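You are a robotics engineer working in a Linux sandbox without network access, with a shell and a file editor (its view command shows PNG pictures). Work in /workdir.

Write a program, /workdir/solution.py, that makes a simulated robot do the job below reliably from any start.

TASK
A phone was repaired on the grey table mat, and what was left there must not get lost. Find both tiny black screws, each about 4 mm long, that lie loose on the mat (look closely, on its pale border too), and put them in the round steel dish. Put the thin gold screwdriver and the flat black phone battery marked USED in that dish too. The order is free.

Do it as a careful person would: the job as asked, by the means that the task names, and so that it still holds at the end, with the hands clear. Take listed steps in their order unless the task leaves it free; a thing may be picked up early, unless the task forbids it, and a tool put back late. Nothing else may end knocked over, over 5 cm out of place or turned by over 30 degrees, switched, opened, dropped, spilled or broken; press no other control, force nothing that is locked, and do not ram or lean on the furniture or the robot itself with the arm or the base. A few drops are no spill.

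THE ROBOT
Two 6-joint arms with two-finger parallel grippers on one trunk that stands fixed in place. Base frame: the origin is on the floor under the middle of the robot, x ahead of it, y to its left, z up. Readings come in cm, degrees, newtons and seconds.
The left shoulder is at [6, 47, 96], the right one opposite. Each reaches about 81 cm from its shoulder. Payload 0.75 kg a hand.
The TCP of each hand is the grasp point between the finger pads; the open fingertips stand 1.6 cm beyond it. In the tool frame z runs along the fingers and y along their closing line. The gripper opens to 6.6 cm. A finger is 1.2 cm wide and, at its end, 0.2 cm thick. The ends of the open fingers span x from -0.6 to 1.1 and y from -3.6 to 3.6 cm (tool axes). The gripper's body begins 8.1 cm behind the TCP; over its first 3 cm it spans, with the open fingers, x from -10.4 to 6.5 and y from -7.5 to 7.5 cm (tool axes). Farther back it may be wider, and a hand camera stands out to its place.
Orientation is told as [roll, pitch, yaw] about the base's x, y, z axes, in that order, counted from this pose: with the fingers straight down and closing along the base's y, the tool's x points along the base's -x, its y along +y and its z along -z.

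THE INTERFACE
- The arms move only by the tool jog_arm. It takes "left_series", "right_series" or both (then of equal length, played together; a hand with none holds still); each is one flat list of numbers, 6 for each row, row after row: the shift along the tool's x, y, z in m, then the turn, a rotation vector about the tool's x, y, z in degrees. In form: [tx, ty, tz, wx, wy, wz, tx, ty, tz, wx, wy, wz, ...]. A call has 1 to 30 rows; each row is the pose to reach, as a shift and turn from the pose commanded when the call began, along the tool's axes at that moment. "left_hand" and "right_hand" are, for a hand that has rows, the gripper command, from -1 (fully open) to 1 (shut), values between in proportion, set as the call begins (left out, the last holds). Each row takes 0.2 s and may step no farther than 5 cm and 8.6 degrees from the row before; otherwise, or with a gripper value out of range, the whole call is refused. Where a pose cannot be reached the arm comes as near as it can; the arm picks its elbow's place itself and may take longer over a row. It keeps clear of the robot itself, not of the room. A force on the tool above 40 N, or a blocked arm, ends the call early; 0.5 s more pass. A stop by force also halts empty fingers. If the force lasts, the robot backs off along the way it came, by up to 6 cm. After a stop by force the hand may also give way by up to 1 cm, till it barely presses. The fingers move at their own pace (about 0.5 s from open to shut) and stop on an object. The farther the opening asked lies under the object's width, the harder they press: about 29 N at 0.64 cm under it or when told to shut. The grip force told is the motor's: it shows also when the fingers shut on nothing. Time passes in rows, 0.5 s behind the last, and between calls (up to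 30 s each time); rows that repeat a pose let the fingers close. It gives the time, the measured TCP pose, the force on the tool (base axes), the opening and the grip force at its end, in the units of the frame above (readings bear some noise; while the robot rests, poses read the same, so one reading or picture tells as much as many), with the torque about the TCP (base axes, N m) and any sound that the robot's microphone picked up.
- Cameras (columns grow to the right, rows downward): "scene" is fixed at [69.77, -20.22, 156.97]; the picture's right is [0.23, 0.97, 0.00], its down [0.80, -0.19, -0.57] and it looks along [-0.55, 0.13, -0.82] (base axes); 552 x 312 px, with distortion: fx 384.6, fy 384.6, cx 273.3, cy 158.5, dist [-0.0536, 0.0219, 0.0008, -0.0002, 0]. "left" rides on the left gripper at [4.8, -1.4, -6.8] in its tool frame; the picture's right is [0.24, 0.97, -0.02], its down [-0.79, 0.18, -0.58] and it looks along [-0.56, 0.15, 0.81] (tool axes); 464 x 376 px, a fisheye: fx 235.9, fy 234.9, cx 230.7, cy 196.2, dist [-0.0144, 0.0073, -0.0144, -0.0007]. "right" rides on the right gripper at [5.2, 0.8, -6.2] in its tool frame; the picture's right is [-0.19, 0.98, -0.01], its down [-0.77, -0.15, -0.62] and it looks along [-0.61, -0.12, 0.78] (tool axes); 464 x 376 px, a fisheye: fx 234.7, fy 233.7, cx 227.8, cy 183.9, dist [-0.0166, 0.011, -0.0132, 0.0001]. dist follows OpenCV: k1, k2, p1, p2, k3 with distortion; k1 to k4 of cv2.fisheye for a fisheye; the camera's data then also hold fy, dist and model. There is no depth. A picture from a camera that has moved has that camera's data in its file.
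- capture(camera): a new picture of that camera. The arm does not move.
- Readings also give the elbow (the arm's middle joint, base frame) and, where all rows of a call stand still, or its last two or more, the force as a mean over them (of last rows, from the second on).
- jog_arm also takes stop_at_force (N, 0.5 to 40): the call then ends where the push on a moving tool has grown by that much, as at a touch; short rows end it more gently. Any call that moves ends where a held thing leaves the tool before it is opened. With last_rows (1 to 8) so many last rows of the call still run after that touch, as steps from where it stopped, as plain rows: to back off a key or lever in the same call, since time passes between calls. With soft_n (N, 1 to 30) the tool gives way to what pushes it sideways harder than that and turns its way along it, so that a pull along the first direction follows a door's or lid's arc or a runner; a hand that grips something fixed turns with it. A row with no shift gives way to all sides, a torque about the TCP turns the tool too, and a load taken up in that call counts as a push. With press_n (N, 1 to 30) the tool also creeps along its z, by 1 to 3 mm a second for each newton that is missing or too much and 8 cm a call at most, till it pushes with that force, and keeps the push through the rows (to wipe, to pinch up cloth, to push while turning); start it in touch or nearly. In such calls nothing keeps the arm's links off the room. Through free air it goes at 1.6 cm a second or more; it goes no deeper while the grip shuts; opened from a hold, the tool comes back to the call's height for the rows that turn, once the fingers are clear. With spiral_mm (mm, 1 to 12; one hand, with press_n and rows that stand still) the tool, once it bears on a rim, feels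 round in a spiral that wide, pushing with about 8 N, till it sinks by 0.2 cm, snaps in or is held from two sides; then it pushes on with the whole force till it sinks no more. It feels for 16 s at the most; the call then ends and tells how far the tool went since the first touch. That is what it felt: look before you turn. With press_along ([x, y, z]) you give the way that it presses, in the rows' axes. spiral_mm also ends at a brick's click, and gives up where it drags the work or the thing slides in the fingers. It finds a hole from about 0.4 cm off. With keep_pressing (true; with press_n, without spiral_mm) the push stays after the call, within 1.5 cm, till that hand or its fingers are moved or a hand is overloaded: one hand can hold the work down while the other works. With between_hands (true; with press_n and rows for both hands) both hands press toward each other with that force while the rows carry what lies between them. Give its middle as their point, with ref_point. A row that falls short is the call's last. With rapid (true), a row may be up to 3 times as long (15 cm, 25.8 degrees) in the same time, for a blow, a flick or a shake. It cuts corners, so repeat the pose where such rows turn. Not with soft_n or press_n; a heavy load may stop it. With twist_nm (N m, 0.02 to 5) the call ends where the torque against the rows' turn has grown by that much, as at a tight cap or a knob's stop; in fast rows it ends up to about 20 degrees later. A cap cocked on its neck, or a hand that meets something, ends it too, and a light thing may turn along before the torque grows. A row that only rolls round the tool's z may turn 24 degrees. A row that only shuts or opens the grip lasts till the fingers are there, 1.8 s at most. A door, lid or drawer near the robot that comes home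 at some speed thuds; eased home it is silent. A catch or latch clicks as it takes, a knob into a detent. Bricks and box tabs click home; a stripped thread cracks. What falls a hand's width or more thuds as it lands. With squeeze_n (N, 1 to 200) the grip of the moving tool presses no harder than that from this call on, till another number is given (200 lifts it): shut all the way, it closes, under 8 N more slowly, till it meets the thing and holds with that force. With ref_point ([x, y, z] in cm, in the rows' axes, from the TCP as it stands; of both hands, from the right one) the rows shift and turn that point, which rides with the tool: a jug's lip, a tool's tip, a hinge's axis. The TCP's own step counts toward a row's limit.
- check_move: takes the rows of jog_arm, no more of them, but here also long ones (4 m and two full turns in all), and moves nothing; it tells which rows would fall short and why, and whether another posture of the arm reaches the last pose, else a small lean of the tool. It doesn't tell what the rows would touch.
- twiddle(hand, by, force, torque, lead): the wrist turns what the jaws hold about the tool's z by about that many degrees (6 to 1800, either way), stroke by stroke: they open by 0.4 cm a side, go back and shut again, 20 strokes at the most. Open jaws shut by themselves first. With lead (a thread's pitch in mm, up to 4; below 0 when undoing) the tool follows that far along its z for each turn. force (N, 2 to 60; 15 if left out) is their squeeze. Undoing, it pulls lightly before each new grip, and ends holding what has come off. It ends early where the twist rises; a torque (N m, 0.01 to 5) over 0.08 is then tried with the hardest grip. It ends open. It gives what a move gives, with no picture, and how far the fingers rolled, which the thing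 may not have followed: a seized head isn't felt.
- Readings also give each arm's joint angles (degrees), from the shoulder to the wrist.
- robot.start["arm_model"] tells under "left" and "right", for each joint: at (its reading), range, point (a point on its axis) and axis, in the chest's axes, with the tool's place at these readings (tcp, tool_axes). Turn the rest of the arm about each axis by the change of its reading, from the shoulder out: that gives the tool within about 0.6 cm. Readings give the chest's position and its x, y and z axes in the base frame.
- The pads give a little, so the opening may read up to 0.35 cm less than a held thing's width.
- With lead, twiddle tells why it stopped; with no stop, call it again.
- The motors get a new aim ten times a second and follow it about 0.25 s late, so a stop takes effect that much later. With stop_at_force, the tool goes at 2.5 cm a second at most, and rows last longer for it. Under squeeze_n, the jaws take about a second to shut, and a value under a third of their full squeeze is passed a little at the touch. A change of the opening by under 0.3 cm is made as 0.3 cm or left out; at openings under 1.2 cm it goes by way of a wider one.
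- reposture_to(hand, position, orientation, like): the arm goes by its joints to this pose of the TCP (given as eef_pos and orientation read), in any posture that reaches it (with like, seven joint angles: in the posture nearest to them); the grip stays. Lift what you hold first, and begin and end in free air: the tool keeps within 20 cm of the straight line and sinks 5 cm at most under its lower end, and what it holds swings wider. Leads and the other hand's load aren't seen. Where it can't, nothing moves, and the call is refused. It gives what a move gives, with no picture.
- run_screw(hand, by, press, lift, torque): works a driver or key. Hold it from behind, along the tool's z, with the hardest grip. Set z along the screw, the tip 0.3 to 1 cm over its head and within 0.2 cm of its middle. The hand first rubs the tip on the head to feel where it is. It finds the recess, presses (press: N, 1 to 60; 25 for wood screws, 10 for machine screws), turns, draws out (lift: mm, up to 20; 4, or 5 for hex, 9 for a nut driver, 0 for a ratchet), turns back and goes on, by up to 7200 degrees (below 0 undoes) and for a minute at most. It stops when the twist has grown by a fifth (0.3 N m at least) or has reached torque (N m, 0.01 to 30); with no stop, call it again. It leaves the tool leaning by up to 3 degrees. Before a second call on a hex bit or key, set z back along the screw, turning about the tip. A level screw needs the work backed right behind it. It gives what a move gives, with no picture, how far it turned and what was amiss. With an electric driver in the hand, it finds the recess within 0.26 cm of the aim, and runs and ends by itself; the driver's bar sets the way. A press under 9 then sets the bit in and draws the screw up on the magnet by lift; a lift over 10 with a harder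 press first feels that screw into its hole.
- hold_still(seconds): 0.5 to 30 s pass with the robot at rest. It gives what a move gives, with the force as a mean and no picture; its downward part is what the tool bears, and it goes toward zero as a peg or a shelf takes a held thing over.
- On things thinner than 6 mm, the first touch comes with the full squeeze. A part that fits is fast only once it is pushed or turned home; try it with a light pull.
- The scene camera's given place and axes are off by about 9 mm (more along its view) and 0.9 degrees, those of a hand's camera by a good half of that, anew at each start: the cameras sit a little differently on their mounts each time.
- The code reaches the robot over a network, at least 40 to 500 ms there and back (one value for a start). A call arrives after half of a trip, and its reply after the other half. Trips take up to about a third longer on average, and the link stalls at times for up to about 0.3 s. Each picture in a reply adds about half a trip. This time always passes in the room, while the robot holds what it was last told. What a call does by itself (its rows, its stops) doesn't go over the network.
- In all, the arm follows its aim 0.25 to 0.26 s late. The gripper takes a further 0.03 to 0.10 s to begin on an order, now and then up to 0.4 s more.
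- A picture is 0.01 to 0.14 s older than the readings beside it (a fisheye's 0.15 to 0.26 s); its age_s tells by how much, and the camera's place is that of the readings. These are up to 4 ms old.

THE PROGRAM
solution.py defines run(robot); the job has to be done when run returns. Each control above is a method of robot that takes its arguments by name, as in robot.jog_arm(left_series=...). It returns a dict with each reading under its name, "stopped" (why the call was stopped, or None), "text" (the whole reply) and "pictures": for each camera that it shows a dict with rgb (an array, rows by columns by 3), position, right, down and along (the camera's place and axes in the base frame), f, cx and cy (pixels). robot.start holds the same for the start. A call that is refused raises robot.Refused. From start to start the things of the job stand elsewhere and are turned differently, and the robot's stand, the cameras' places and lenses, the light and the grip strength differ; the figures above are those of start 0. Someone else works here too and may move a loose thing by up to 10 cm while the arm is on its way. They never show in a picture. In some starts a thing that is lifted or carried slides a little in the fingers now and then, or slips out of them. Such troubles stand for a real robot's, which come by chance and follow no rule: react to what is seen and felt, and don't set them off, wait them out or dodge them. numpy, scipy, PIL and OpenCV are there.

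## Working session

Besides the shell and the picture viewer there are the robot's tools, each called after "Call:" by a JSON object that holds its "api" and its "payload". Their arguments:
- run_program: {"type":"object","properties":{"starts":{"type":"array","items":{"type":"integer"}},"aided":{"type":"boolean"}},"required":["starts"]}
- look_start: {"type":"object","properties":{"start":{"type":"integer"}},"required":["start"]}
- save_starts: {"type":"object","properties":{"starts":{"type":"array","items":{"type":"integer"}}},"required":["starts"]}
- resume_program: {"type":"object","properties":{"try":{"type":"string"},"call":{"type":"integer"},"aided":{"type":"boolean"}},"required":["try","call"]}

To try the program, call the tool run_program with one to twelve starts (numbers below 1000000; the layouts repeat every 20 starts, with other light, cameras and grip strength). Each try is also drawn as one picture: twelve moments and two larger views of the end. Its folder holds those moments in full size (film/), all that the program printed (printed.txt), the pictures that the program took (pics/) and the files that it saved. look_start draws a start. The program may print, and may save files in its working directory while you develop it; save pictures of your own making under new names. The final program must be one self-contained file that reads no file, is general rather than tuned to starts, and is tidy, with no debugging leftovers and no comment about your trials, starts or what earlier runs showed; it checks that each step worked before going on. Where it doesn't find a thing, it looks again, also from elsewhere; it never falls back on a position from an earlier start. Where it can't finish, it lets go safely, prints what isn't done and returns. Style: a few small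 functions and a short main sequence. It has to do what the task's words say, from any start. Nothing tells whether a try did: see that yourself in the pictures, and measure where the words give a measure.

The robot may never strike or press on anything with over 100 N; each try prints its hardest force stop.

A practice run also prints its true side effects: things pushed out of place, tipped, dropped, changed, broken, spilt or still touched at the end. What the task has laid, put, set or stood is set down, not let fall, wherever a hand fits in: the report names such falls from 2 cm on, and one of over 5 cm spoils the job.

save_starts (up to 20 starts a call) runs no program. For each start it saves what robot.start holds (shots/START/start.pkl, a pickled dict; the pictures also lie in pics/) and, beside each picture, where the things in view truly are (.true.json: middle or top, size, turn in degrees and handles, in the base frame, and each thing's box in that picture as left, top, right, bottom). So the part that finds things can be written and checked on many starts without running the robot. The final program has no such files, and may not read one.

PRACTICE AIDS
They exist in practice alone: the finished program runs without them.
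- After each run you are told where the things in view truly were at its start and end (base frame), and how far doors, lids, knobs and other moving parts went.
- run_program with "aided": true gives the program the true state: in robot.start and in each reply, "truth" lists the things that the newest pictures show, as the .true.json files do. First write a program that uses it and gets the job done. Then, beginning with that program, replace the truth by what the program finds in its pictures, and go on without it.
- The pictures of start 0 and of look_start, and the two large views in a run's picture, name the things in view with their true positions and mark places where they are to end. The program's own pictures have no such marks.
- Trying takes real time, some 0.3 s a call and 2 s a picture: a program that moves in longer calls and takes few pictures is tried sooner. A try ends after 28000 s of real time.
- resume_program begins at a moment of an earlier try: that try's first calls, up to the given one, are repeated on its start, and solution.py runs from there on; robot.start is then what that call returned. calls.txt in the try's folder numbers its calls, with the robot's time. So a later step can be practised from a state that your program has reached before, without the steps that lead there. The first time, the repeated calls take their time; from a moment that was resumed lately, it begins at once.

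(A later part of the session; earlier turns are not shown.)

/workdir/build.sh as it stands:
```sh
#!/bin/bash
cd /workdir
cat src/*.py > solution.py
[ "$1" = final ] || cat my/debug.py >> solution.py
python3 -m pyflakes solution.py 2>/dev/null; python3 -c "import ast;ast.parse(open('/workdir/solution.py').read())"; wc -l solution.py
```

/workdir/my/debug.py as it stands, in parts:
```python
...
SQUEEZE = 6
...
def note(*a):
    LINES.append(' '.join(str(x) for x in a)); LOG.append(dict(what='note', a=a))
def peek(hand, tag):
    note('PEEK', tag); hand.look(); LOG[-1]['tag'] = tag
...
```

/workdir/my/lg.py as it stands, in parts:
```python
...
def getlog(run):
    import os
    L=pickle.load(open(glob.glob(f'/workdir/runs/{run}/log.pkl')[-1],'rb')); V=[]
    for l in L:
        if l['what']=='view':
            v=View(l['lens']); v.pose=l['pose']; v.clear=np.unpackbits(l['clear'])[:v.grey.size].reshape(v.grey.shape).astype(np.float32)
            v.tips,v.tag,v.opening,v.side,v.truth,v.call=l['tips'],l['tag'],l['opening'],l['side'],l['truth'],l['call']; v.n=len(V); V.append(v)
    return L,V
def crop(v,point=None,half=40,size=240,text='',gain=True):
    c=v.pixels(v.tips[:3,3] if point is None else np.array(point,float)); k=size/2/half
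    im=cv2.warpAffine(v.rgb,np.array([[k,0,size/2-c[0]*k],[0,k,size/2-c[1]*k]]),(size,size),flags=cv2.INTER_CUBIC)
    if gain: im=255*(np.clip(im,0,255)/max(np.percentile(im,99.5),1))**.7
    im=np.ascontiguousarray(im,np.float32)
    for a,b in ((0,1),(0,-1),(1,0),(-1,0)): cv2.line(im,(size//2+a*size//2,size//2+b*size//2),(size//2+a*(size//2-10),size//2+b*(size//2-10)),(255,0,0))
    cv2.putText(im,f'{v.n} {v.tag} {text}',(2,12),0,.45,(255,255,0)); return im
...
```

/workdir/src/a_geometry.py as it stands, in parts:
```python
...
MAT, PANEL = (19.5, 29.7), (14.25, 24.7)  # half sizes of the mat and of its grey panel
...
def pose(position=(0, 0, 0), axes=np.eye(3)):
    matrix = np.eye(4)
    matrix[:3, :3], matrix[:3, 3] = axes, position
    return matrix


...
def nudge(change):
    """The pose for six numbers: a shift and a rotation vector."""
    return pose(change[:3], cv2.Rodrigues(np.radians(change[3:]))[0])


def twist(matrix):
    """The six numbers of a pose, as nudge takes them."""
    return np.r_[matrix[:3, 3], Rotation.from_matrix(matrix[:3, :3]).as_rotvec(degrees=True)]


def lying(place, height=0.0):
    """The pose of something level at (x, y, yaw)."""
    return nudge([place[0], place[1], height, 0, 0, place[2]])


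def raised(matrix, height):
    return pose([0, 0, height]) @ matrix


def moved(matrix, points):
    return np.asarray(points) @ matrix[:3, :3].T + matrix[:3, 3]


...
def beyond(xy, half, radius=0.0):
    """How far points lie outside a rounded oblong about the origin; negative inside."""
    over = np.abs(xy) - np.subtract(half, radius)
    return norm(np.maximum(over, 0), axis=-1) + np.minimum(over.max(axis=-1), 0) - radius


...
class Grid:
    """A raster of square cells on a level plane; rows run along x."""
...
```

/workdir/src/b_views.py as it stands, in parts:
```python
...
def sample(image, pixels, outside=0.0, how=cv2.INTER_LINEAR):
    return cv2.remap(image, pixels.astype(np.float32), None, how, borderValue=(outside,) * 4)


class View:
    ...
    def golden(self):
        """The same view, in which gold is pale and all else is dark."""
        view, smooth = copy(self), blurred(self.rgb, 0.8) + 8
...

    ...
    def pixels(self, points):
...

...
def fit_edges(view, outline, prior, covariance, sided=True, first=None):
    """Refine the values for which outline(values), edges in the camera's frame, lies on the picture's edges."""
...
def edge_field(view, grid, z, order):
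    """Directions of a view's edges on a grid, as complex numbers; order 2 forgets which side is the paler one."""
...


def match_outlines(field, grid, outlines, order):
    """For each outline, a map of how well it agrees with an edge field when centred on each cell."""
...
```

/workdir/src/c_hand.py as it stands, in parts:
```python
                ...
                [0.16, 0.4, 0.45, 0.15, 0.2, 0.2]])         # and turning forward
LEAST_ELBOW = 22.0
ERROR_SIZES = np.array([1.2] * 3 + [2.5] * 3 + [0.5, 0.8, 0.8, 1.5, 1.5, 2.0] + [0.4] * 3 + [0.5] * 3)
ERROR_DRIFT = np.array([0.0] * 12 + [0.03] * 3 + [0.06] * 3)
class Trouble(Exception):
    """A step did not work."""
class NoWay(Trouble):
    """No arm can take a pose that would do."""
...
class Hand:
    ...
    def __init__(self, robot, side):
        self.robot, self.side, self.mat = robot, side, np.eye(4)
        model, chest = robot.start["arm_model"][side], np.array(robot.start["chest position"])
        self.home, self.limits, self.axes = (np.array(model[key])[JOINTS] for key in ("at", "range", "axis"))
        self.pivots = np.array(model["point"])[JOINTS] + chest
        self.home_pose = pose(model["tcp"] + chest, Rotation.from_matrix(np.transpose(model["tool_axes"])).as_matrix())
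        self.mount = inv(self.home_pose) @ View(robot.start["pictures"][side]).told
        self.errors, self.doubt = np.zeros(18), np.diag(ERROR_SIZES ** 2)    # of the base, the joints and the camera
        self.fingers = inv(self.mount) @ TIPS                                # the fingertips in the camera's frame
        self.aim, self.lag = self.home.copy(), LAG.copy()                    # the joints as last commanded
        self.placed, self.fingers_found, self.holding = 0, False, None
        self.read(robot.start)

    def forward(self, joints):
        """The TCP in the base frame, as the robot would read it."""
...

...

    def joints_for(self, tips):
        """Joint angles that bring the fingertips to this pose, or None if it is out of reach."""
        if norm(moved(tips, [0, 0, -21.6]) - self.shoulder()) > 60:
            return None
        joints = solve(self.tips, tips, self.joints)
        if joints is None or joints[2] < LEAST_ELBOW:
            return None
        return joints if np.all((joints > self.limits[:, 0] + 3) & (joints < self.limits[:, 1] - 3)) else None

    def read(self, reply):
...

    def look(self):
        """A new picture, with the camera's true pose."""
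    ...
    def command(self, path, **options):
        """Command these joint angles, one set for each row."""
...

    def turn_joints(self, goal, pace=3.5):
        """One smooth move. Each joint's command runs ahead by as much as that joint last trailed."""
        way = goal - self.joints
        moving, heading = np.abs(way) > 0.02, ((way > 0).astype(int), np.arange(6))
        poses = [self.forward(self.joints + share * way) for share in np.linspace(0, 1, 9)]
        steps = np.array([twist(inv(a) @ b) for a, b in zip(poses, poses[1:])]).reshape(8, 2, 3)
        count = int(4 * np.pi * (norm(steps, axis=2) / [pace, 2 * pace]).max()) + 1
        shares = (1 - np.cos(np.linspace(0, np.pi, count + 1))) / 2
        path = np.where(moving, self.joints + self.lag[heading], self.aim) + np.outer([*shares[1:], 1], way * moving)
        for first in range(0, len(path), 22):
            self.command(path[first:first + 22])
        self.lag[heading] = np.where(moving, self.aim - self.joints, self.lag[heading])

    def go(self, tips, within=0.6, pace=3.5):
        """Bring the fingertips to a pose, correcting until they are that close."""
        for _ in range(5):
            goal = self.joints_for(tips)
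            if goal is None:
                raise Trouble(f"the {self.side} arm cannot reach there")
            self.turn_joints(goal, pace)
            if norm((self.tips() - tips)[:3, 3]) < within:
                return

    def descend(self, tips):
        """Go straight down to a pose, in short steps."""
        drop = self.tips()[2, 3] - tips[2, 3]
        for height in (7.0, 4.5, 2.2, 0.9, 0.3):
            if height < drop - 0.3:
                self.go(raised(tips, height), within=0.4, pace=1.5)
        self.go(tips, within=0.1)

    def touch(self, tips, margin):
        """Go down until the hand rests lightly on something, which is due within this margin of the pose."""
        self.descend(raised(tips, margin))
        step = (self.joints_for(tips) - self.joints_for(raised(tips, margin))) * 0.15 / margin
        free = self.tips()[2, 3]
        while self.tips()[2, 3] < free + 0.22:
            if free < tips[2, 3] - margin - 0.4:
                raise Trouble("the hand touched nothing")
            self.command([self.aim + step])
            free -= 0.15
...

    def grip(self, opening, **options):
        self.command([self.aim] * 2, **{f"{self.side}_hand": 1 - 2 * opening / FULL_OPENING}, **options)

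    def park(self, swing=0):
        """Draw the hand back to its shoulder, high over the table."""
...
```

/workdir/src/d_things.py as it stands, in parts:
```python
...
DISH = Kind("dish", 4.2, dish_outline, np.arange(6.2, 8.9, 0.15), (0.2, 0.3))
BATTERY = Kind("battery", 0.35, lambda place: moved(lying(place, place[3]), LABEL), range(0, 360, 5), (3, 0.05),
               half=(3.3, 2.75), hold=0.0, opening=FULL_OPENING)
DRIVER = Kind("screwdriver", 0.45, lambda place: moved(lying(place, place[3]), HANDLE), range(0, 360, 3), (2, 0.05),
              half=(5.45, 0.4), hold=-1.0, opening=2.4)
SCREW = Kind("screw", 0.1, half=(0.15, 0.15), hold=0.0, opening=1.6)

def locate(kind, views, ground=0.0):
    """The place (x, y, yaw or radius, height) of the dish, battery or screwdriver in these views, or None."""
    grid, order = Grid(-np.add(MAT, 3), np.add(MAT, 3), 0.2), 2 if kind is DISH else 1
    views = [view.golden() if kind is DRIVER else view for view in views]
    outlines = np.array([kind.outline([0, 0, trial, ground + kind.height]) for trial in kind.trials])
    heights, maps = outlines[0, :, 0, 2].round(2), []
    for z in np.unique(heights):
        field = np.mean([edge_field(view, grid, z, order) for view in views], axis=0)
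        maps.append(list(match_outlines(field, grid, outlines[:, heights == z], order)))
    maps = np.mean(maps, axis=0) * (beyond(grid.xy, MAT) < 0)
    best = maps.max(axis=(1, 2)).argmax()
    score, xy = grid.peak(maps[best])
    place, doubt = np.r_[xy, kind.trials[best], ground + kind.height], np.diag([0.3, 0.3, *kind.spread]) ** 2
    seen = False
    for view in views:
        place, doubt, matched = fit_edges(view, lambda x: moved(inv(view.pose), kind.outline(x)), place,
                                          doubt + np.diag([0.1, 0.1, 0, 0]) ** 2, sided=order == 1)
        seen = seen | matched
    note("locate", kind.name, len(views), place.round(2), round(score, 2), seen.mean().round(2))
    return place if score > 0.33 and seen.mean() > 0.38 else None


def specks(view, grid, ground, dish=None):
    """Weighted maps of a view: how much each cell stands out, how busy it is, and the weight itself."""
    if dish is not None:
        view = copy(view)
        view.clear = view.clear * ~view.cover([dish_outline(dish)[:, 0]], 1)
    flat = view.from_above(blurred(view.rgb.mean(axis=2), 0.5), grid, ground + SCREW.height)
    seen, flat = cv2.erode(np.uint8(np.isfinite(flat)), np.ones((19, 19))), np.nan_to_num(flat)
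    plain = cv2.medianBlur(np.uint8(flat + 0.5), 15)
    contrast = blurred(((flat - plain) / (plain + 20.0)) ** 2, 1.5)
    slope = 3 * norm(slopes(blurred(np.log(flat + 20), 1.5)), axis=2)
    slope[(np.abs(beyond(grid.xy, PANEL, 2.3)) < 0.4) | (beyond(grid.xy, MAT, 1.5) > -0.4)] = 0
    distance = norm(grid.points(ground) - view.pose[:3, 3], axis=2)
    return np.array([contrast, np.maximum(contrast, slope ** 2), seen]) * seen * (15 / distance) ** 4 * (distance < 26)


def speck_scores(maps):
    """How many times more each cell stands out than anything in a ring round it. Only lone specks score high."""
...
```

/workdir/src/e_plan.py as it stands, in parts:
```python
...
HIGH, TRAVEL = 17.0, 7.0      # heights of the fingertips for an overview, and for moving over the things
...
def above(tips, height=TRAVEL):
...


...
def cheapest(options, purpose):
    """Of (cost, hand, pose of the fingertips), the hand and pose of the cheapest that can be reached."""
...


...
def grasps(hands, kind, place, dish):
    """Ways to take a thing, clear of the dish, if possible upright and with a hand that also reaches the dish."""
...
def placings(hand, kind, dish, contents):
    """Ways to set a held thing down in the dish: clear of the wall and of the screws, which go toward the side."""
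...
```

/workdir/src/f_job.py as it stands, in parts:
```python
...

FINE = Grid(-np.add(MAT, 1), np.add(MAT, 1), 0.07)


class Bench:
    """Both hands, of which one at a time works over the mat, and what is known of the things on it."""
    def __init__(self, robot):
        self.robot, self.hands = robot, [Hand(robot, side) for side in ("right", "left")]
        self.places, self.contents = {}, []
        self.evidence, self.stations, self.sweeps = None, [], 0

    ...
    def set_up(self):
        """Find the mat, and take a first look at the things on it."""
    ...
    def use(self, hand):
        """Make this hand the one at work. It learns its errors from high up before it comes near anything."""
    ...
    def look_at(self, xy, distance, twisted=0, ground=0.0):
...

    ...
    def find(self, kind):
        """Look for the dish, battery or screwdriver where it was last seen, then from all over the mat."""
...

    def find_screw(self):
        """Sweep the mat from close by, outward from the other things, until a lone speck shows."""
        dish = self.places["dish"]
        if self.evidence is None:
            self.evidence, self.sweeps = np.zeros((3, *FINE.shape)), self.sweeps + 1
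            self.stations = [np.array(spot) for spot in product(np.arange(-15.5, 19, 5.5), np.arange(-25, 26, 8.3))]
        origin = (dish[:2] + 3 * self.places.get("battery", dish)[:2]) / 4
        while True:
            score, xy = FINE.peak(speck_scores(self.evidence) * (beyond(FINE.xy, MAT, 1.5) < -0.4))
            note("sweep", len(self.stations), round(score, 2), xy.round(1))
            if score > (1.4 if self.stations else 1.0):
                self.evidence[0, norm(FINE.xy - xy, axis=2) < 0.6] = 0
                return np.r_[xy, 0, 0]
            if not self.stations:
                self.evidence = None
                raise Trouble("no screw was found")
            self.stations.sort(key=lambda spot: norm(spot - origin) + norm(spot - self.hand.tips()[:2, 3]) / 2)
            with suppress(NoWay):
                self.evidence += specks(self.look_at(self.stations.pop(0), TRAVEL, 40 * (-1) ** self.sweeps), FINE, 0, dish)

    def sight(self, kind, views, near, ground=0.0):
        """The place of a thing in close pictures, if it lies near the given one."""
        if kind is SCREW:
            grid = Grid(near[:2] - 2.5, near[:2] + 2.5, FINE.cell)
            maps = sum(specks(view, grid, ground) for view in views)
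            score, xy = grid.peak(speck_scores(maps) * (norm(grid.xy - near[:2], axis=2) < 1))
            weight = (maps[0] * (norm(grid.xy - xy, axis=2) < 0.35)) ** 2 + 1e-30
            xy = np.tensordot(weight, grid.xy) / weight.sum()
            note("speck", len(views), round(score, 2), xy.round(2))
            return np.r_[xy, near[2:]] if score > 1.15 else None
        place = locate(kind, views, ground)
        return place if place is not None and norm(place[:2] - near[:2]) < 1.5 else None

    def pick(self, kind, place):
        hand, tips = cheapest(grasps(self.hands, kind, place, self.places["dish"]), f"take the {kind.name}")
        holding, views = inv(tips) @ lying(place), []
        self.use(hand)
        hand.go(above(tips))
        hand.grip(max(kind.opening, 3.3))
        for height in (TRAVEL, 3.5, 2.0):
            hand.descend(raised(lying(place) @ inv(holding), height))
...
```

```bash
cd /workdir
python3 - <<'EOF'
import re
p='/workdir/src/c_hand.py'; s=open(p).read()
a=s.index('    def turn_joints'); b=s.index('    def grip(')
s=s[:a]+'''    def turn_joints(self, goal, pace=3.5):
        """One smooth move. Each joint's command runs ahead by as much as that joint has lately trailed."""
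        way = goal - self.joints
        self.heading = np.where(np.abs(way) > PLAY, way > 0, self.heading)
        poses = [self.forward(self.joints + share * way) for share in np.linspace(0, 1, 9)]
        steps = np.array([twist(inv(a) @ b) for a, b in zip(poses, poses[1:])]).reshape(8, 2, 3)
        count = int(4 * np.pi * (norm(steps, axis=2) / [pace, 2 * pace]).max()) + 1
        shares = (1 - np.cos(np.linspace(0, np.pi, count + 1))) / 2
        path = self.joints + self.lag[self.heading, range(6)] + np.outer([*shares[1:], 1], way)
        for first in range(0, len(path), 22):
            self.command(path[first:first + 22])
        self.lag[self.heading, range(6)] += 0.5 * (goal - self.joints)

    def goal(self, tips):
        joints = self.joints_for(tips, slack=1.5)
        if joints is None:
            raise NoWay(f"the {self.side} arm cannot reach there")
        return joints

    def go(self, tips, within=0.6, pace=3.5):
        """Bring the fingertips to a pose, correcting until they are that close."""
        for _ in range(4):
            self.turn_joints(self.goal(tips), pace)
            if norm((self.tips() - tips)[:3, 3]) < within:
                return

    def descend(self, tips, height):
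        """Go straight down in short steps to a height over a pose, and give that pose as it was aimed at.

        Small errors are left to the wrist, so that the large joints need not turn back against their friction.
        """
        off = np.clip(moved(tips, WRIST) - moved(self.tips(), WRIST), -0.4, 0.4)
        swing = nudge(np.degrees([0, 0, 0, off[1], -off[0], 0]) / norm(WRIST))
        tips = pose(tips[:3, 3], (swing @ tips)[:3, :3])
        for step in (7.0, 4.5, 2.2, 0.8, 0.0):
            if self.tips()[2, 3] > tips[2, 3] + height + step + 0.4:
                self.turn_joints(self.goal(raised(tips, height + step)), pace=1.5)
        return tips

    def touch(self, tips, margin):
        """Go down until the hand rests lightly on something, which is due within this margin of the pose."""
        tips = self.descend(tips, margin)
        lag, free = self.lag[self.heading, range(6)], self.push
        for height in np.arange(margin - 0.12, -margin - 0.5, -0.12):
            self.command([self.goal(raised(tips, height)) + lag])
            short = self.tips()[2, 3] - tips[2, 3] - height
            if short > 0.35 or (short > 0.08 and self.push > free + 3.5):
                return self.command([self.goal(raised(tips, height + short - 0.05)) + lag])
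        raise Trouble("the hand touched nothing")

    def rise(self, height):
        """Go straight up until the fingertips are this high over the mat."""
        tips = self.tips()
        for part in (1.0, 4.0, np.inf):
            if self.tips()[2, 3] < height - 0.4:
                self.go(raised(tips, min(part, height - tips[2, 3])), pace=1.5)

'''+s[b:]
s=s.replace('''LEAST_ELBOW = 22.0
''','''PLAY = np.array([0.1, 0.5, 0.6, 0.25, 0.25, 0.5])           # a joint is not turned back for less than this
LEAST_ELBOW = 26.0
WRIST = np.array([0, 0, -21.6])                             # in the fingertips' frame
''')
s=s.replace('''    def joints_for(self, tips):''','''    def joints_for(self, tips, slack=0.0):''').replace("moved(tips, [0, 0, -21.6])","moved(tips, WRIST)").replace("joints[2] < LEAST_ELBOW:","joints[2] < LEAST_ELBOW - 3 * slack:")
s=s.replace("self.limits[:, 0] + 3) & (joints < self.limits[:, 1] - 3)","self.limits[:, 0] + 6 - 3 * slack) & (joints < self.limits[:, 1] - 6 + 3 * slack)")
s=s.replace("        self.placed, self.fingers_found","        self.heading = np.zeros(6, int)\n        self.placed, self.fingers_found")
open(p,'w').write(s)

p='/workdir/src/d_things.py'; s=open(p).read()
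a=s.index('def locate('); b=s.index('def specks(')
s=s[:a]+'''def sight(kind, views, place):
    """The exact place of a thing, if the views show it at about this place; else None."""
    if kind is SCREW:
        return sight_screw(views, place)
    doubt, seen, shown = np.diag([0.3, 0.3, *kind.spread]) ** 2, False, False
    for view in views:
        view = view.golden() if kind is DRIVER else view
        place, doubt, matched = fit_edges(view, lambda x: moved(inv(view.pose), kind.outline(x)), place,
                                          doubt + np.diag([0.1, 0.1, 0, 0]) ** 2, sided=kind is not DISH)
        seen, shown = seen | matched, shown | (sample(view.clear, view.pixels(kind.outline(place)))[:, 0] > 0)
    note("sight", kind.name, len(views), place.round(2), seen.mean().round(2), shown.mean().round(2))
    return place if seen.mean() > max(0.36 * shown.mean(), 0.17) else None


def locate(kind, views, ground=0.0):
    """The place (x, y, yaw or radius, height) of the dish, battery or screwdriver anywhere on the mat, or None."""
    grid, order = Grid(-np.add(MAT, 3), np.add(MAT, 3), 0.2), 2 if kind is DISH else 1
    outlines = np.array([kind.outline([0, 0, trial, ground + kind.height]) for trial in kind.trials])
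    heights, maps = outlines[0, :, 0, 2].round(2), []
    for z in np.unique(heights):
        fields = [edge_field(view.golden() if kind is DRIVER else view, grid, z, order) for view in views]
        maps.append(list(match_outlines(np.mean(fields, axis=0), grid, outlines[:, heights == z], order)))
    maps = np.mean(maps, axis=0) * (beyond(grid.xy, MAT) < 0)
    best = maps.max(axis=(1, 2)).argmax()
    score, xy = grid.peak(maps[best])
    note("locate", kind.name, len(views), xy.round(1), round(score, 2))
    return sight(kind, views, np.r_[xy, kind.trials[best], ground + kind.height]) if score > 0.36 else None


'''+s[b:]
s=s.rstrip('\n')+'''


def sight_screw(views, place):
    """Where a screw is expected, it only has to be the strongest speck near by."""
    grid = Grid(place[:2] - 2.5, place[:2] + 2.5, FINE.cell)
    contrast, _, weight = sum(specks(view, grid, place[3] - SCREW.height) for view in views)
    contrast = np.sqrt(contrast / (weight + 0.1))
    peak, xy = grid.peak(contrast * (norm(grid.xy - place[:2], axis=2) < 0.8))
    off = norm(grid.xy - xy, axis=2)
    note("speck", len(views), round(peak, 3), round(peak / (0.005 + contrast[(off > 0.55) & (off < 0.9)].max()), 2), xy.round(2))
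    if peak < 1.25 * (0.005 + contrast[(off > 0.55) & (off < 0.9)].max()):
        return None
    return np.r_[np.average(grid.xy[off < 0.35], axis=0, weights=contrast[off < 0.35] ** 4), place[2:]]


'''
s=s.replace("\n\ndef sight(","FINE = Grid(-np.add(MAT, 1), np.add(MAT, 1), 0.07)\n\n\ndef sight(")
open(p,'w').write(s)

p='/workdir/src/f_job.py'; s=open(p).read()
s=s.replace("FINE = Grid(-np.add(MAT, 1), np.add(MAT, 1), 0.07)\n\n\n","")
s=s.replace("self.evidence, self.stations, self.sweeps = None, [], 0","self.sweeps = 0")
a=s.index('    def find_screw(')
s=s[:a]+'''    def find_screw(self):
        """Sweep the mat from close by, outward from the other parts, until a lone speck shows from several sides."""
        dish, self.sweeps = self.places["dish"], self.sweeps + 1
        origin = self.places.pop("screw", self.places.get("battery", dish))[:2]
        stations = [origin, *np.array(list(product(np.arange(-15.5, 19, 5.5), np.arange(-25, 26, 8.3))))]
        evidence, open_ground = np.zeros((3, *FINE.shape)), beyond(FINE.xy, MAT, 1.5) < -0.4
        while stations:
            with suppress(NoWay):
                evidence += specks(self.look_at(stations.pop(0), TRAVEL, (30, -40, -15)[self.sweeps % 3]), FINE, 0, dish)
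                score, xy = FINE.peak(speck_scores(evidence) * open_ground)
                note("sweep", len(stations), round(score, 2), xy.round(1))
                if score > 1.1:
                    open_ground &= norm(FINE.xy - xy, axis=2) > 0.6
                    views = [self.look_at(xy, TRAVEL, twisted) for twisted in (-50, 20)]
                    place = sight(SCREW, views, np.r_[xy, 0, SCREW.height])
                    if place is not None:
                        self.places["screw"] = place
                        return place
            stations.sort(key=lambda spot: norm(spot - origin) + norm(spot - self.hand.tips()[:2, 3]) / 2)
        raise Trouble("no screw was found")

    def pick(self, kind, place):
        hand, tips = cheapest(grasps(self.hands, kind, place, self.places["dish"]), f"take the {kind.name}")
        holding, views = inv(tips) @ lying(place), []
        self.use(hand)
        hand.go(above(tips))
        hand.grip(max(kind.opening, 3.3))
        for height in (5.0, 2.5):
            hand.descend(lying(place) @ inv(holding), height)
            views.append(hand.look())
            seen = sight(kind, views if kind is SCREW else views[-1:], place)
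            if seen is None and (kind is not SCREW or len(views) > 1):
                raise Trouble(f"the {kind.name} is not where it was seen")
            place = place if seen is None else seen
        hand.grip(kind.opening)
        hand.touch(lying(place) @ inv(holding), 0.45)
        note("AIM", kind.name, twist(inv(lying(place) @ inv(holding)) @ hand.tips()).round(2))
        if kind is SCREW:
            hand.grip(0.3)
            hand.grip(0, squeeze_n=SQUEEZE)
        else:
            hand.grip(0)
        hand.holding = holding
        hand.rise(1.0)
        note("HELD", kind.name, hand.opening)
        peek(hand, "held")
        if abs(hand.opening - 2 * kind.half[1]) > 0.26:
            raise Trouble(f"the {kind.name} is not in the hand")

    def put(self, kind):
        hand, dish = self.hand, self.places["dish"]
        tips = cheapest(placings(hand, kind, dish, self.contents), f"set the {kind.name} down")[1]
        hand.rise(dish[3] + 1.5)
        hand.go(raised(tips, dish[3] + 0.5), pace=2)
        sight(DISH, [hand.look()], dish)
        hand.touch(tips, 0.6)
        note("DOWN", kind.name, twist(inv(tips) @ hand.tips()).round(2), hand.opening)
        thing, hand.holding = hand.tips() @ hand.holding, None
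        place = np.r_[thing[:2, 3], np.degrees(np.arctan2(thing[1, 0], thing[0, 0])), thing[2, 3] + kind.height]
        hand.grip(kind.opening, squeeze_n=200)
        views = []
        for height in (5.0, 8.0):
            hand.rise(height)
            views.append(hand.look())
        seen = sight(kind, views, place)
        note("PLACED", kind.name, place.round(2), seen)
        self.contents.append((kind, place))


def run(robot):
    bench = Bench(robot)
    bench.set_up()
    bench.find(DISH)
    for kind in (SCREW, SCREW, BATTERY, DRIVER):
        for _ in range(3):
            try:
                bench.pick(kind, bench.find_screw() if kind is SCREW else bench.find(kind))
                bench.put(kind)
                break
            except Trouble as trouble:
                print(trouble)
                note("TROUBLE", trouble)
                peek(bench.hand, "trouble")
                bench.hand.grip(kind.opening, squeeze_n=200)
                bench.hand.rise(TRAVEL)
    for twisted in (-60, 0, 60):
        bench.look_at(bench.places["dish"], TRAVEL, twisted)
    bench.hand.park()
'''
open(p,'w').write(s)
EOF
sed -i "s/LOG.append(dict(what='note', a=a))/LOG.append(dict(what='note', a=[str(x) if isinstance(x, Exception) else x for x in a]))/" my/debug.py; ./build.sh
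```

```text
871 solution.py
```

Call:
{"api": "run_program", "payload": {"starts": [3,6,8,16,18,14], "aided": true}}

```text
start 3: the program ran to its end; ended at 332 s after 257 calls; force stops 0; side effects: none; picture: runs/008_start3/film.png
truly, at the start (base frame, cm): steel parts dish middle [38.4, 3.4, 78.8], turned 93.0 degrees; precision screwdriver middle [30.5, 21.4, 77.0], turned 10.0 degrees; used phone battery middle [43.8, -10.5, 76.8], turned -6.0 degrees; table mat middle [41.0, 12.4, 76.5], turned -89.0 degrees; green phone middle [52.7, 9.5, 77.1], turned 179.0 degrees; red glasses middle [39.2, 33.4, 78.4], turned -58.0 degrees; red glasses left arm middle [39.6, 33.2, 77.2], turned to -0.0 degrees (shut 0.0, open 84.0); black glasses middle [46.5, 31.9, 78.5], turned -45.0 degrees; red glasses right arm middle [39.3, 34.0, 77.1], turned to -0.0 degrees (shut 0.0, open 84.0); black glasses left arm middle [47.1, 32.0, 77.2], turned to -0.0 degrees (shut 0.0, open 84.0); black glasses right arm middle [46.6, 32.7, 77.1], turned to -0.0 degrees (shut 0.0, open 84.0)
truly, at the end (base frame, cm): steel parts dish middle [38.5, 3.4, 78.8], turned 93.0 degrees; precision screwdriver middle [30.5, 21.4, 77.0], turned 10.0 degrees; used phone battery middle [39.4, 3.4, 78.2], turned -61.0 degrees; red glasses middle [39.2, 33.4, 78.4], turned -58.0 degrees; red glasses right arm middle [39.3, 34.0, 77.1], turned to -0.0 degrees (shut 0.0, open 84.0); red glasses left arm middle [39.6, 33.2, 77.2], turned to -0.0 degrees (shut 0.0, open 84.0); black glasses middle [46.5, 31.9, 78.5], turned -45.0 degrees; black glasses right arm middle [46.6, 32.7, 77.1], turned to -0.0 degrees (shut 0.0, open 84.0); black glasses left arm middle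 [47.1, 32.0, 77.2], turned to -0.0 degrees (shut 0.0, open 84.0); glasses case lid middle [63.5, 51.5, 79.7], turned to -0.0 degrees (shut 0.0, open 95.0); glasses case middle [63.6, 51.5, 77.4], turned -89.0 degrees; screwdriver swivel cap middle [31.5, 16.0, 77.0], turned to -0.0 degrees (shut 0.0, open 360.0)
truly, parts that move: red glasses left arm turns from 0 (shut) to 84 (open) degrees: -0 at the start, -0 to -0 on the way, -0 at the end; red glasses right arm turns from 0 (shut) to 84 (open) degrees: -0 at the start, -0 to -0 on the way, -0 at the end; black glasses left arm turns from 0 (shut) to 84 (open) degrees: -0 at the start, -0 to -0 on the way, -0 at the end; black glasses right arm turns from 0 (shut) to 84 (open) degrees: -0 at the start, -0 to -0 on the way, -0 at the end; glasses case lid turns from 0 (shut) to 95 (open) degrees: -0 at the start, -0 to -0 on the way, -0 at the end; screwdriver swivel cap turns from 0 (shut) to 360 (open) degrees: -0 at the start, -0 to -0 on the way, -0 at the end; phone volume rocker turns from 0 (shut) to 3 (open) degrees: -0 at the start, -0 to -0 on the way, 0 at the end; phone power button slides from 0 (shut) to 1 (open) mm: -0 at the start, -0 to -0 on the way, -0 at the end
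the screwdriver is not where it was seen
the screwdriver is not where it was seen
the screwdriver is not where it was seen

start 6: the program ran to its end; ended at 236 s after 170 calls; force stops 7, the hardest at 40 N; side effects: none; picture: runs/008_start6/film.png
truly, at the start (base frame, cm): steel parts dish middle [44.6, 9.3, 79.1], turned -87.0 degrees; precision screwdriver middle [36.9, 20.2, 77.5], turned -145.0 degrees; used phone battery middle [36.6, -15.6, 77.2], turned 97.0 degrees; red glasses middle [46.1, 30.1, 78.9], turned -53.0 degrees; table mat middle [49.9, 9.5, 77.0], turned -83.0 degrees; red glasses left arm middle [46.6, 30.0, 77.7], turned to -0.0 degrees (shut 0.0, open 84.0); red glasses right arm middle [46.3, 30.8, 77.5], turned to -0.0 degrees (shut 0.0, open 84.0); black glasses middle [53.5, 29.4, 79.0], turned -39.0 degrees; black glasses left arm middle [54.1, 29.5, 77.7], turned to -0.0 degrees (shut 0.0, open 84.0); black glasses right arm middle [53.6, 30.2, 77.5], turned to -0.0 degrees (shut 0.0, open 84.0); green phone middle [61.8, 7.6, 77.6], turned -176.0 degrees
truly, at the end (base frame, cm): steel parts dish middle [44.6, 9.3, 79.1], turned -87.0 degrees; precision screwdriver middle [36.9, 20.2, 77.5], turned -145.0 degrees; used phone battery middle [36.6, -15.6, 77.2], turned 97.0 degrees; table mat middle [49.9, 9.5, 77.0], turned -83.0 degrees; phone volume rocker middle [58.1, 2.8, 77.6], turned to 0.0 degrees (shut 0.0, open 3.0); green phone middle [61.8, 7.6, 77.6], turned -176.0 degrees; red glasses middle [46.1, 30.1, 78.9], turned -53.0 degrees; red glasses left arm middle [46.6, 30.0, 77.7], turned to -0.0 degrees (shut 0.0, open 84.0)
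truly, parts that move: red glasses left arm turns from 0 (shut) to 84 (open) degrees: -0 at the start, -0 to -0 on the way, -0 at the end; red glasses right arm turns from 0 (shut) to 84 (open) degrees: -0 at the start, -0 to -0 on the way, -0 at the end; black glasses left arm turns from 0 (shut) to 84 (open) degrees: -0 at the start, -0 to -0 on the way, -0 at the end; black glasses right arm turns from 0 (shut) to 84 (open) degrees: -0 at the start, -0 to -0 on the way, -0 at the end; screwdriver swivel cap turns from 0 (shut) to 360 (open) degrees: -0 at the start, -0 to -0 on the way, -0 at the end; phone volume rocker turns from 0 (shut) to 3 (open) degrees: -0 at the start, -0 to -0 on the way, 0 at the end; phone power button slides from 0 (shut) to 1 (open) mm: -0 at the start, -0 to -0 on the way, -0 at the end; glasses case lid turns from 0 (shut) to 95 (open) degrees: -0 at the start, -0 to -0 on the way, -0 at the end
the left arm stopped: stopped in row 2 (left hand): the force on the tool passed its limit at 40 N (the readings are from after the stop); the commanded pose is now the measured one
the left arm stopped: stopped in row 3 (left hand): the force on the tool passed its limit at 40 N (the readings are from after the stop); the commanded pose is now the measured one
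the left arm stopped: stopped in row 5 (left hand): the force on the tool passed its limit at 40 N (the readings are from after the stop); the commanded pose is now the measured one
the left arm stopped: stopped in row 3 (left hand): the force on the tool passed its limit at 40 N (the readings are from after the stop); the commanded pose is now the measured one
the left arm stopped: stopped in row 3 (left hand): the force on the tool passed its limit at 40 N (the readings are from after the stop); the commanded pose is now the measured one
the left arm stopped: stopped in row 3 (left hand): the force on the tool passed its limit at 40 N (the readings are from after the stop); the commanded pose is now the measured one
bench.places["dish"], TRAVEL, twisted)
    ~~~~~~~~~~~~~^^^^^^^^^^^^^^^^^^^^^^^^^^^^^^^^^^^^^^^
  File "solution.py", line 726, in look_at
    hand.go(tips, within=1.2)
    ~~~~~~~^^^^^^^^^^^^^^^^^^
  File "solution.py", line 433, in go
    self.turn_joints(self.goal(tips), pace)
    ~~~~~~~~~~~~~~~~^^^^^^^^^^^^^^^^^^^^^^^
  File "solution.py", line 421, in turn_joints
    self.command(path[first:first + 22])
    ~~~~~~~~~~~~^^^^^^^^^^^^^^^^^^^^^^^^
  File "solution.py", line 851, in command
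    try: _command(self, path, **o)
         ~~~~~~~~^^^^^^^^^^^^^^^^^
  File "solution.py", line 409, in command
    raise Trouble(f"the {self.side} arm stopped: {reply['stopped'] or 'out of reach'}")
<run_path>.Trouble: the left arm stopped: stopped in row 3 (left hand): the force on the tool passed its limit at 40 N (the readings are from after the stop); the commanded pose is now the measured one

start 8: the program ran to its end; ended at 506 s after 359 calls; force stops 2, the hardest at 40 N; side effects: none; picture: runs/008_start8/film.png
truly, at the start (base frame, cm): steel parts dish middle [45.9, 3.0, 79.8], turned -176.0 degrees; precision screwdriver middle [35.5, 21.8, 78.2], turned 86.0 degrees; used phone battery middle [35.5, -15.7, 78.0], turned 11.0 degrees; red glasses middle [46.4, 31.6, 79.7], turned -58.0 degrees; red glasses left arm middle [46.9, 31.4, 78.4], turned to -0.0 degrees (shut 0.0, open 84.0); table mat middle [48.3, 10.7, 77.7], turned -89.0 degrees; red glasses right arm middle [46.6, 32.2, 78.3], turned to -0.0 degrees (shut 0.0, open 84.0); black glasses middle [53.7, 30.2, 79.7], turned -44.0 degrees; black glasses left arm middle [54.3, 30.2, 78.4], turned to -0.0 degrees (shut 0.0, open 84.0); black glasses right arm middle [53.9, 30.9, 78.3], turned to -0.0 degrees (shut 0.0, open 84.0); green phone middle [60.0, 7.8, 78.3], turned 179.0 degrees; white sim card middle [73.3, 17.6, 77.7], turned -62.0 degrees; new phone battery middle [75.6, 20.7, 77.8], turned -118.0 degrees
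truly, at the end (base frame, cm): steel parts dish middle [46.0, 3.0, 79.8], turned -176.0 degrees; precision screwdriver middle [45.8, 4.1, 79.9], turned 162.0 degrees; used phone battery middle [47.4, 1.6, 79.3], turned -8.0 degrees; red glasses middle [46.4, 31.6, 79.7], turned -58.0 degrees; red glasses right arm middle [46.6, 32.2, 78.3], turned to -0.0 degrees (shut 0.0, open 84.0); red glasses left arm middle [46.9, 31.4, 78.4], turned to -0.0 degrees (shut 0.0, open 84.0); black glasses middle [53.7, 30.2, 79.7], turned -44.0 degrees; black glasses right arm middle [53.9, 30.9, 78.3], turned to -0.0 degrees (shut 0.0, open 84.0); black glasses left arm middle [54.3, 30.2, 78.4], turned to -0.0 degrees (shut 0.0, open 84.0)
truly, parts that move: red glasses left arm turns from 0 (shut) to 84 (open) degrees: -0 at the start, -0 to -0 on the way, -0 at the end; red glasses right arm turns from 0 (shut) to 84 (open) degrees: -0 at the start, -0 to -0 on the way, -0 at the end; black glasses left arm turns from 0 (shut) to 84 (open) degrees: -0 at the start, -0 to -0 on the way, -0 at the end; black glasses right arm turns from 0 (shut) to 84 (open) degrees: -0 at the start, -0 to -0 on the way, -0 at the end; screwdriver swivel cap turns from 0 (shut) to 360 (open) degrees: -0 at the start, -2.7 to -0 on the way, -2.7 at the end; glasses case lid turns from 0 (shut) to 95 (open) degrees: -0 at the start, -0 to -0 on the way, -0 at the end; phone volume rocker turns from 0 (shut) to 3 (open) degrees: 0 at the start, 0 to 0 on the way, 0 at the end; phone power button slides from 0 (shut) to 1 (open) mm: -0 at the start, -0 to -0 on the way, -0 at the end
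the right arm cannot reach there
the right arm stopped: stopped in row 9 (right hand): the force on the tool passed its limit at 40 N (the readings are from after the stop); the commanded pose is now the measured one
the right arm stopped: stopped in row 10 (right hand): the force on the tool passed its limit at 40 N (the readings are from after the stop); the commanded pose is now the measured one
the screwdriver is not where it was seen
the left arm stopped: stopped in row 5 (left hand): the held thing left the tool; the commanded pose is now the measured one
the left arm cannot reach there

start 16: the program ran to its end; ended at 428 s after 341 calls; force stops 0; side effects: none; picture: runs/008_start16/film.png
truly, at the start (base frame, cm): steel parts dish middle [50.1, 54.9, 78.9], turned 53.0 degrees; precision screwdriver middle [40.7, 63.8, 77.0], turned 175.0 degrees; used phone battery middle [64.8, 51.7, 76.8], turned -31.0 degrees; table mat middle [56.1, 65.8, 76.5], turned -46.0 degrees; red glasses middle [40.4, 79.8, 78.5], turned -15.0 degrees; red glasses left arm middle [40.9, 79.9, 77.2], turned to -0.0 degrees (shut 0.0, open 84.0); red glasses right arm middle [40.1, 80.3, 77.1], turned to -0.0 degrees (shut 0.0, open 84.0)
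truly, at the end (base frame, cm): steel parts dish middle [50.1, 54.9, 78.9], turned 53.0 degrees; precision screwdriver middle [49.5, 54.5, 79.1], turned 128.0 degrees; used phone battery middle [49.8, 55.3, 78.5], turned -80.0 degrees; table mat middle [56.1, 65.8, 76.5], turned -45.0 degrees
truly, parts that move: red glasses left arm turns from 0 (shut) to 84 (open) degrees: -0 at the start, -0 to -0 on the way, -0 at the end; red glasses right arm turns from 0 (shut) to 84 (open) degrees: -0 at the start, -0 to -0 on the way, -0 at the end; black glasses right arm turns from 0 (shut) to 84 (open) degrees: -0 at the start, -0 to -0 on the way, -0 at the end; black glasses left arm turns from 0 (shut) to 84 (open) degrees: -0 at the start, -0 to -0 on the way, -0 at the end; glasses case lid turns from 0 (shut) to 95 (open) degrees: -0 at the start, -0 to -0 on the way, -0 at the end; screwdriver swivel cap turns from 0 (shut) to 360 (open) degrees: 0 at the start, 0 to 0 on the way, -0 at the end; phone volume rocker turns from 0 (shut) to 3 (open) degrees: -0 at the start, -0 to -0 on the way, 0 at the end; phone power button slides from 0 (shut) to 1 (open) mm: -0 at the start, -0 to -0 on the way, -0 at the end
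the left arm stopped: stopped in row 5 (left hand): the held thing left the tool; the commanded pose is now the measured one
the left arm stopped: stopped in row 5 (left hand): the held thing left the tool; the commanded pose is now the measured one

start 18: the program ran to its end; ended at 347 s after 294 calls; force stops 0; side effects: none; picture: runs/008_start18/film.png
truly, at the start (base frame, cm): steel parts dish middle [47.4, -7.7, 79.1], turned -5.0 degrees; precision screwdriver middle [39.2, 9.0, 77.5], turned 138.0 degrees; used phone battery middle [36.3, -22.6, 77.3], turned 21.0 degrees; screwdriver swivel cap middle [42.8, 13.1, 77.5], turned to -0.0 degrees (shut 0.0, open 360.0); table mat middle [49.3, -1.2, 77.0], turned -96.0 degrees; red glasses middle [50.2, 19.8, 79.0], turned -65.0 degrees; red glasses left arm middle [50.6, 19.6, 77.7], turned to -0.0 degrees (shut 0.0, open 84.0); green phone middle [60.5, -5.6, 77.6], turned 172.0 degrees; red glasses right arm middle [50.4, 20.4, 77.6], turned to -0.0 degrees (shut 0.0, open 84.0); black glasses middle [57.2, 17.5, 79.0], turned -52.0 degrees; black pry stick middle [70.3, -17.7, 77.3], turned -98.0 degrees; charging plug middle [72.2, -31.7, 77.2], turned 34.0 degrees; black glasses left arm middle [57.8, 17.4, 77.7], turned to -0.0 degrees (shut 0.0, open 84.0); black glasses right arm middle [57.4, 18.2, 77.6], turned to -0.0 degrees (shut 0.0, open 84.0)
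truly, at the end (base frame, cm): steel parts dish middle [47.6, -7.9, 79.1], turned -6.0 degrees; precision screwdriver middle [46.9, -8.0, 79.3], turned 152.0 degrees; used phone battery middle [47.4, -7.3, 78.7], turned -49.0 degrees; red glasses middle [50.4, 19.6, 79.0], turned -65.0 degrees; red glasses right arm middle [50.6, 20.2, 77.6], turned to -0.0 degrees (shut 0.0, open 84.0)
truly, parts that move: screwdriver swivel cap turns from 0 (shut) to 360 (open) degrees: -0 at the start, -0 to 0.5 on the way, 0.2 at the end; red glasses left arm turns from 0 (shut) to 84 (open) degrees: -0 at the start, -0 to -0 on the way, -0 at the end; red glasses right arm turns from 0 (shut) to 84 (open) degrees: -0 at the start, -0 to -0 on the way, -0 at the end; black glasses left arm turns from 0 (shut) to 84 (open) degrees: -0 at the start, -0 to -0 on the way, -0 at the end; black glasses right arm turns from 0 (shut) to 84 (open) degrees: -0 at the start, -0 to -0 on the way, -0 at the end; phone volume rocker turns from 0 (shut) to 3 (open) degrees: 0 at the start, 0 to 0 on the way, 0 at the end; glasses case lid turns from 0 (shut) to 95 (open) degrees: -0 at the start, -0 to -0 on the way, -0 at the end; phone power button slides from 0 (shut) to 1 (open) mm: -0 at the start, -0 to -0 on the way, -0 at the end
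the right arm stopped: stopped in row 3 (right hand): the held thing left the tool; the commanded pose is now the measured one

start 14: the program ran to its end; ended at 304 s after 234 calls; force stops 0; side effects: none; picture: runs/008_start14/film.png
truly, at the start (base frame, cm): steel parts dish middle [39.6, 5.4, 78.3], turned -136.0 degrees; precision screwdriver middle [38.7, 16.2, 76.6], turned -71.0 degrees; used phone battery middle [41.0, -11.6, 76.3], turned 77.0 degrees; screwdriver swivel cap middle [33.5, 14.4, 76.6], turned to -0.0 degrees (shut 0.0, open 360.0); table mat middle [50.1, 9.4, 76.1], turned -85.0 degrees; red glasses middle [46.8, 30.1, 78.1], turned -54.0 degrees; red glasses left arm middle [47.3, 30.0, 76.8], turned to -0.0 degrees (shut 0.0, open 84.0); red glasses right arm middle [47.0, 30.8, 76.6], turned to -0.0 degrees (shut 0.0, open 84.0); black glasses middle [54.2, 29.2, 78.1], turned -41.0 degrees; black glasses left arm middle [54.8, 29.3, 76.8], turned to -0.0 degrees (shut 0.0, open 84.0); black glasses right arm middle [54.3, 30.0, 76.6], turned to -0.0 degrees (shut 0.0, open 84.0); green phone middle [62.0, 7.3, 76.7], turned -177.0 degrees
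truly, at the end (base frame, cm): steel parts dish middle [39.6, 5.4, 78.3], turned -136.0 degrees; precision screwdriver middle [38.7, 16.2, 76.6], turned -71.0 degrees; used phone battery middle [40.0, 5.7, 77.8], turned 147.0 degrees; red glasses middle [46.8, 30.1, 78.1], turned -54.0 degrees; red glasses right arm middle [47.0, 30.8, 76.6], turned to -0.0 degrees (shut 0.0, open 84.0); red glasses left arm middle [47.3, 30.0, 76.8], turned to -0.0 degrees (shut 0.0, open 84.0); black glasses middle [54.2, 29.2, 78.1], turned -41.0 degrees; black glasses right arm middle [54.3, 30.0, 76.6], turned to -0.0 degrees (shut 0.0, open 84.0); black glasses left arm middle [54.8, 29.3, 76.8], turned to -0.0 degrees (shut 0.0, open 84.0)
truly, parts that move: screwdriver swivel cap turns from 0 (shut) to 360 (open) degrees: -0 at the start, -0 to -0 on the way, 0 at the end; red glasses left arm turns from 0 (shut) to 84 (open) degrees: -0 at the start, -0 to -0 on the way, -0 at the end; red glasses right arm turns from 0 (shut) to 84 (open) degrees: -0 at the start, -0 to -0 on the way, -0 at the end; black glasses left arm turns from 0 (shut) to 84 (open) degrees: -0 at the start, -0 to -0 on the way, -0 at the end; black glasses right arm turns from 0 (shut) to 84 (open) degrees: -0 at the start, -0 to -0 on the way, -0 at the end; phone volume rocker turns from 0 (shut) to 3 (open) degrees: 0 at the start, 0 to 0 on the way, 0 at the end; phone power button slides from 0 (shut) to 1 (open) mm: -0 at the start, -0 to -0 on the way, -0 at the end
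the battery is not where it was seen
no way to take the screwdriver
no way to take the screwdriver
no way to take the screwdriver
```

```bash
cd /workdir; for s in 6 8; do echo == $s; grep -m2 -B5 -A1 'TEXT' runs/008_start$s/trace.txt | sed 's/  */ /g' | cut -c1-150 | head -24; grep -B1 TROUBLE runs/008_start$s/trace.txt | grep call | sed 's/  */ /g'| cut -c1-150; done; grep -m1 -A22 TEXT runs/008_start6/trace.txt | grep -i 'left\|sound' | cut -c1-200
```

```text
== 6
PLACED screw [-3.49 -2.21 24.16 1.38] [-3.40135649 -2.28028775 24.15834975 1.38418502]
 call142 l n12 [-17.62 -17.88 16.25] tilt 20 lag [ 0.22 -3.31 0.48 -0.01 -0.77 -0.11] el 37 fz 3.1 op 1.64 
 view34 call143 left m111 corr [-0.13 0.16 -0.07] ff True
locate battery 1 [-15.7 -23.3] 0.47
sight battery 1 [-15.82 -23.43 180.96 0.32] 0.68 1.0
TEXT time_s: 207.9
left_eef_pos: [33.79, -9.92, 94.84]
--
 call146 l n2 [-17.76 -17.78 16.19] tilt 20 lag [-0.01 0.03 -0.16 0.14 -0.4 -0.47] el 37 fz 7.2 op 6.59 {'left_hand': -1.0, 'squeeze_n': 200}
 call147 l n2 [-17.86 -17.77 16.74] tilt 20 lag [ 0.11 1.01 -0.64 -0.04 -0.18 -0.36] el 36 fz -7.8 op 6.59 
 view36 call148 left m110 corr [-0.02 -0.01 -0.01] ff True
locate battery 1 [-15.7 -23.3] 0.45
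sight battery 1 [-15.8 -23.45 181.17 0.32] 0.7 1.0
TEXT time_s: 212.9
left_eef_pos: [33.63, -9.66, 96.3]
 call144 l n7 [-17.7 -17.97 16.31] tilt 21 lag [0. 0. 0. 0. 0. 0.] el 37 fz 3.0 op 1.64 
 call149 l n7 [-17.89 -17.71 17.74] tilt 22 lag [0. 0. 0. 0. 0. 0.] el 38 fz -8.4 op 6.59 
 call158 l n22 [-15.83 -18.84 14.53] tilt 22 lag [0. 0. 0. 0. 0. 0.] el 30 fz -6.7 op 6.59 
 call161 l n17 [-15.53 -18.68 15.51] tilt 22 lag [0. 0. 0. 0. 0. 0.] el 31 fz -7.9 op 6.59 
 call164 l n17 [-15.4 -18.35 16.42] tilt 23 lag [0. 0. 0. 0. 0. 0.] el 32 fz -8.3 op 2.38 
 call167 l n17 [-15.28 -17.93 17.15] tilt 23 lag [0. 0. 0. 0. 0. 0.] el 35 fz -5.8 op 2.38 
== 8
locate battery 2 [-1.3 -8.7] 0.31
 call224 r n10 [ 1.91 -11.01 16.97] tilt 21 lag [-0.21 -1.08 0.51 0.12 -0.83 -0.1 ] el 26 fz -3.8 op 6.59 
 view50 call225 right m137 corr [-0.02 -0. 0.05] ff True
locate battery 1 [ 4.9 25.1] 0.38
sight battery 1 [ 4.56 25.17 58.92 0.36] 0.34 1.0
TEXT time_s: 309.5
left_eef_pos: [34.01, 47.01, 108.92]
--
locate battery 2 [-1.3 -8.7] 0.32
 call246 r n11 [ 2.24 -10.98 16.41] tilt 21 lag [ 0.22 -0.4 0.7 -0.39 -0. 0.14] el 26 fz 5.5 op 6.59 
 view60 call247 right m108 corr [ 0.04 0.08 -0.02] ff True
locate battery 1 [ 4.9 24.9] 0.38
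sight battery 1 [ 4.72 25.1 50.53 0.35] 0.26 1.0
TEXT time_s: 343.9
left_eef_pos: [34.02, 47.01, 108.92]
 call204 r n2 [-1.75 -8.94 6.24] tilt 12 lag [ 0.12 -0.24 -0.83 0. 0.43 -0.03] el 27 fz 5.8 op 6.59 
 call226 r n10 [-11.18 -0.2 15.21] tilt 23 lag [0. 0. 0. 0. 0. 0.] el 33 fz -6.8 op 6.59 
 call248 r n10 [-13.07 0.84 15.41] tilt 24 lag [0. 0. 0. 0. 0. 0.] el 35 fz -7.1 op 6.59 
 call296 l n5 [-9.3 6.58 4.68] tilt 1 lag [0. 0. 0. 0. 0. 0.] el 96 fz 1.0 op 0.0 
 call347 l n3 [-3.62 -8.35 6.4 ] tilt 0 lag [ 0.04 -1.61 -0.68 0.25 0.38 0.19] el 30 fz -6.6 op 2.39 
left_eef_pos: [33.79, -9.92, 94.84]
left_orientation: [5.5, -19.7, -82.1]
left_ft_force: [8.1, -13.5, 3.0]
left_wrist_torque: [-0.31, -0.24, -0.01]
left_opening: 1.64
left_finger_force: 0.0
left_joint angles: [63.7, 48.8, 0.0, 36.9, 0.9, 74.0, -17.6]
left_elbow: [17.69, 23.2, 111.3]
left joints allow a turn about the tool's z of: [150.0, -190.0]
stopped in row 2 (left hand): the force on the tool passed its limit at 40 N (the readings are from after the stop); the commanded pose is now the measured one
```

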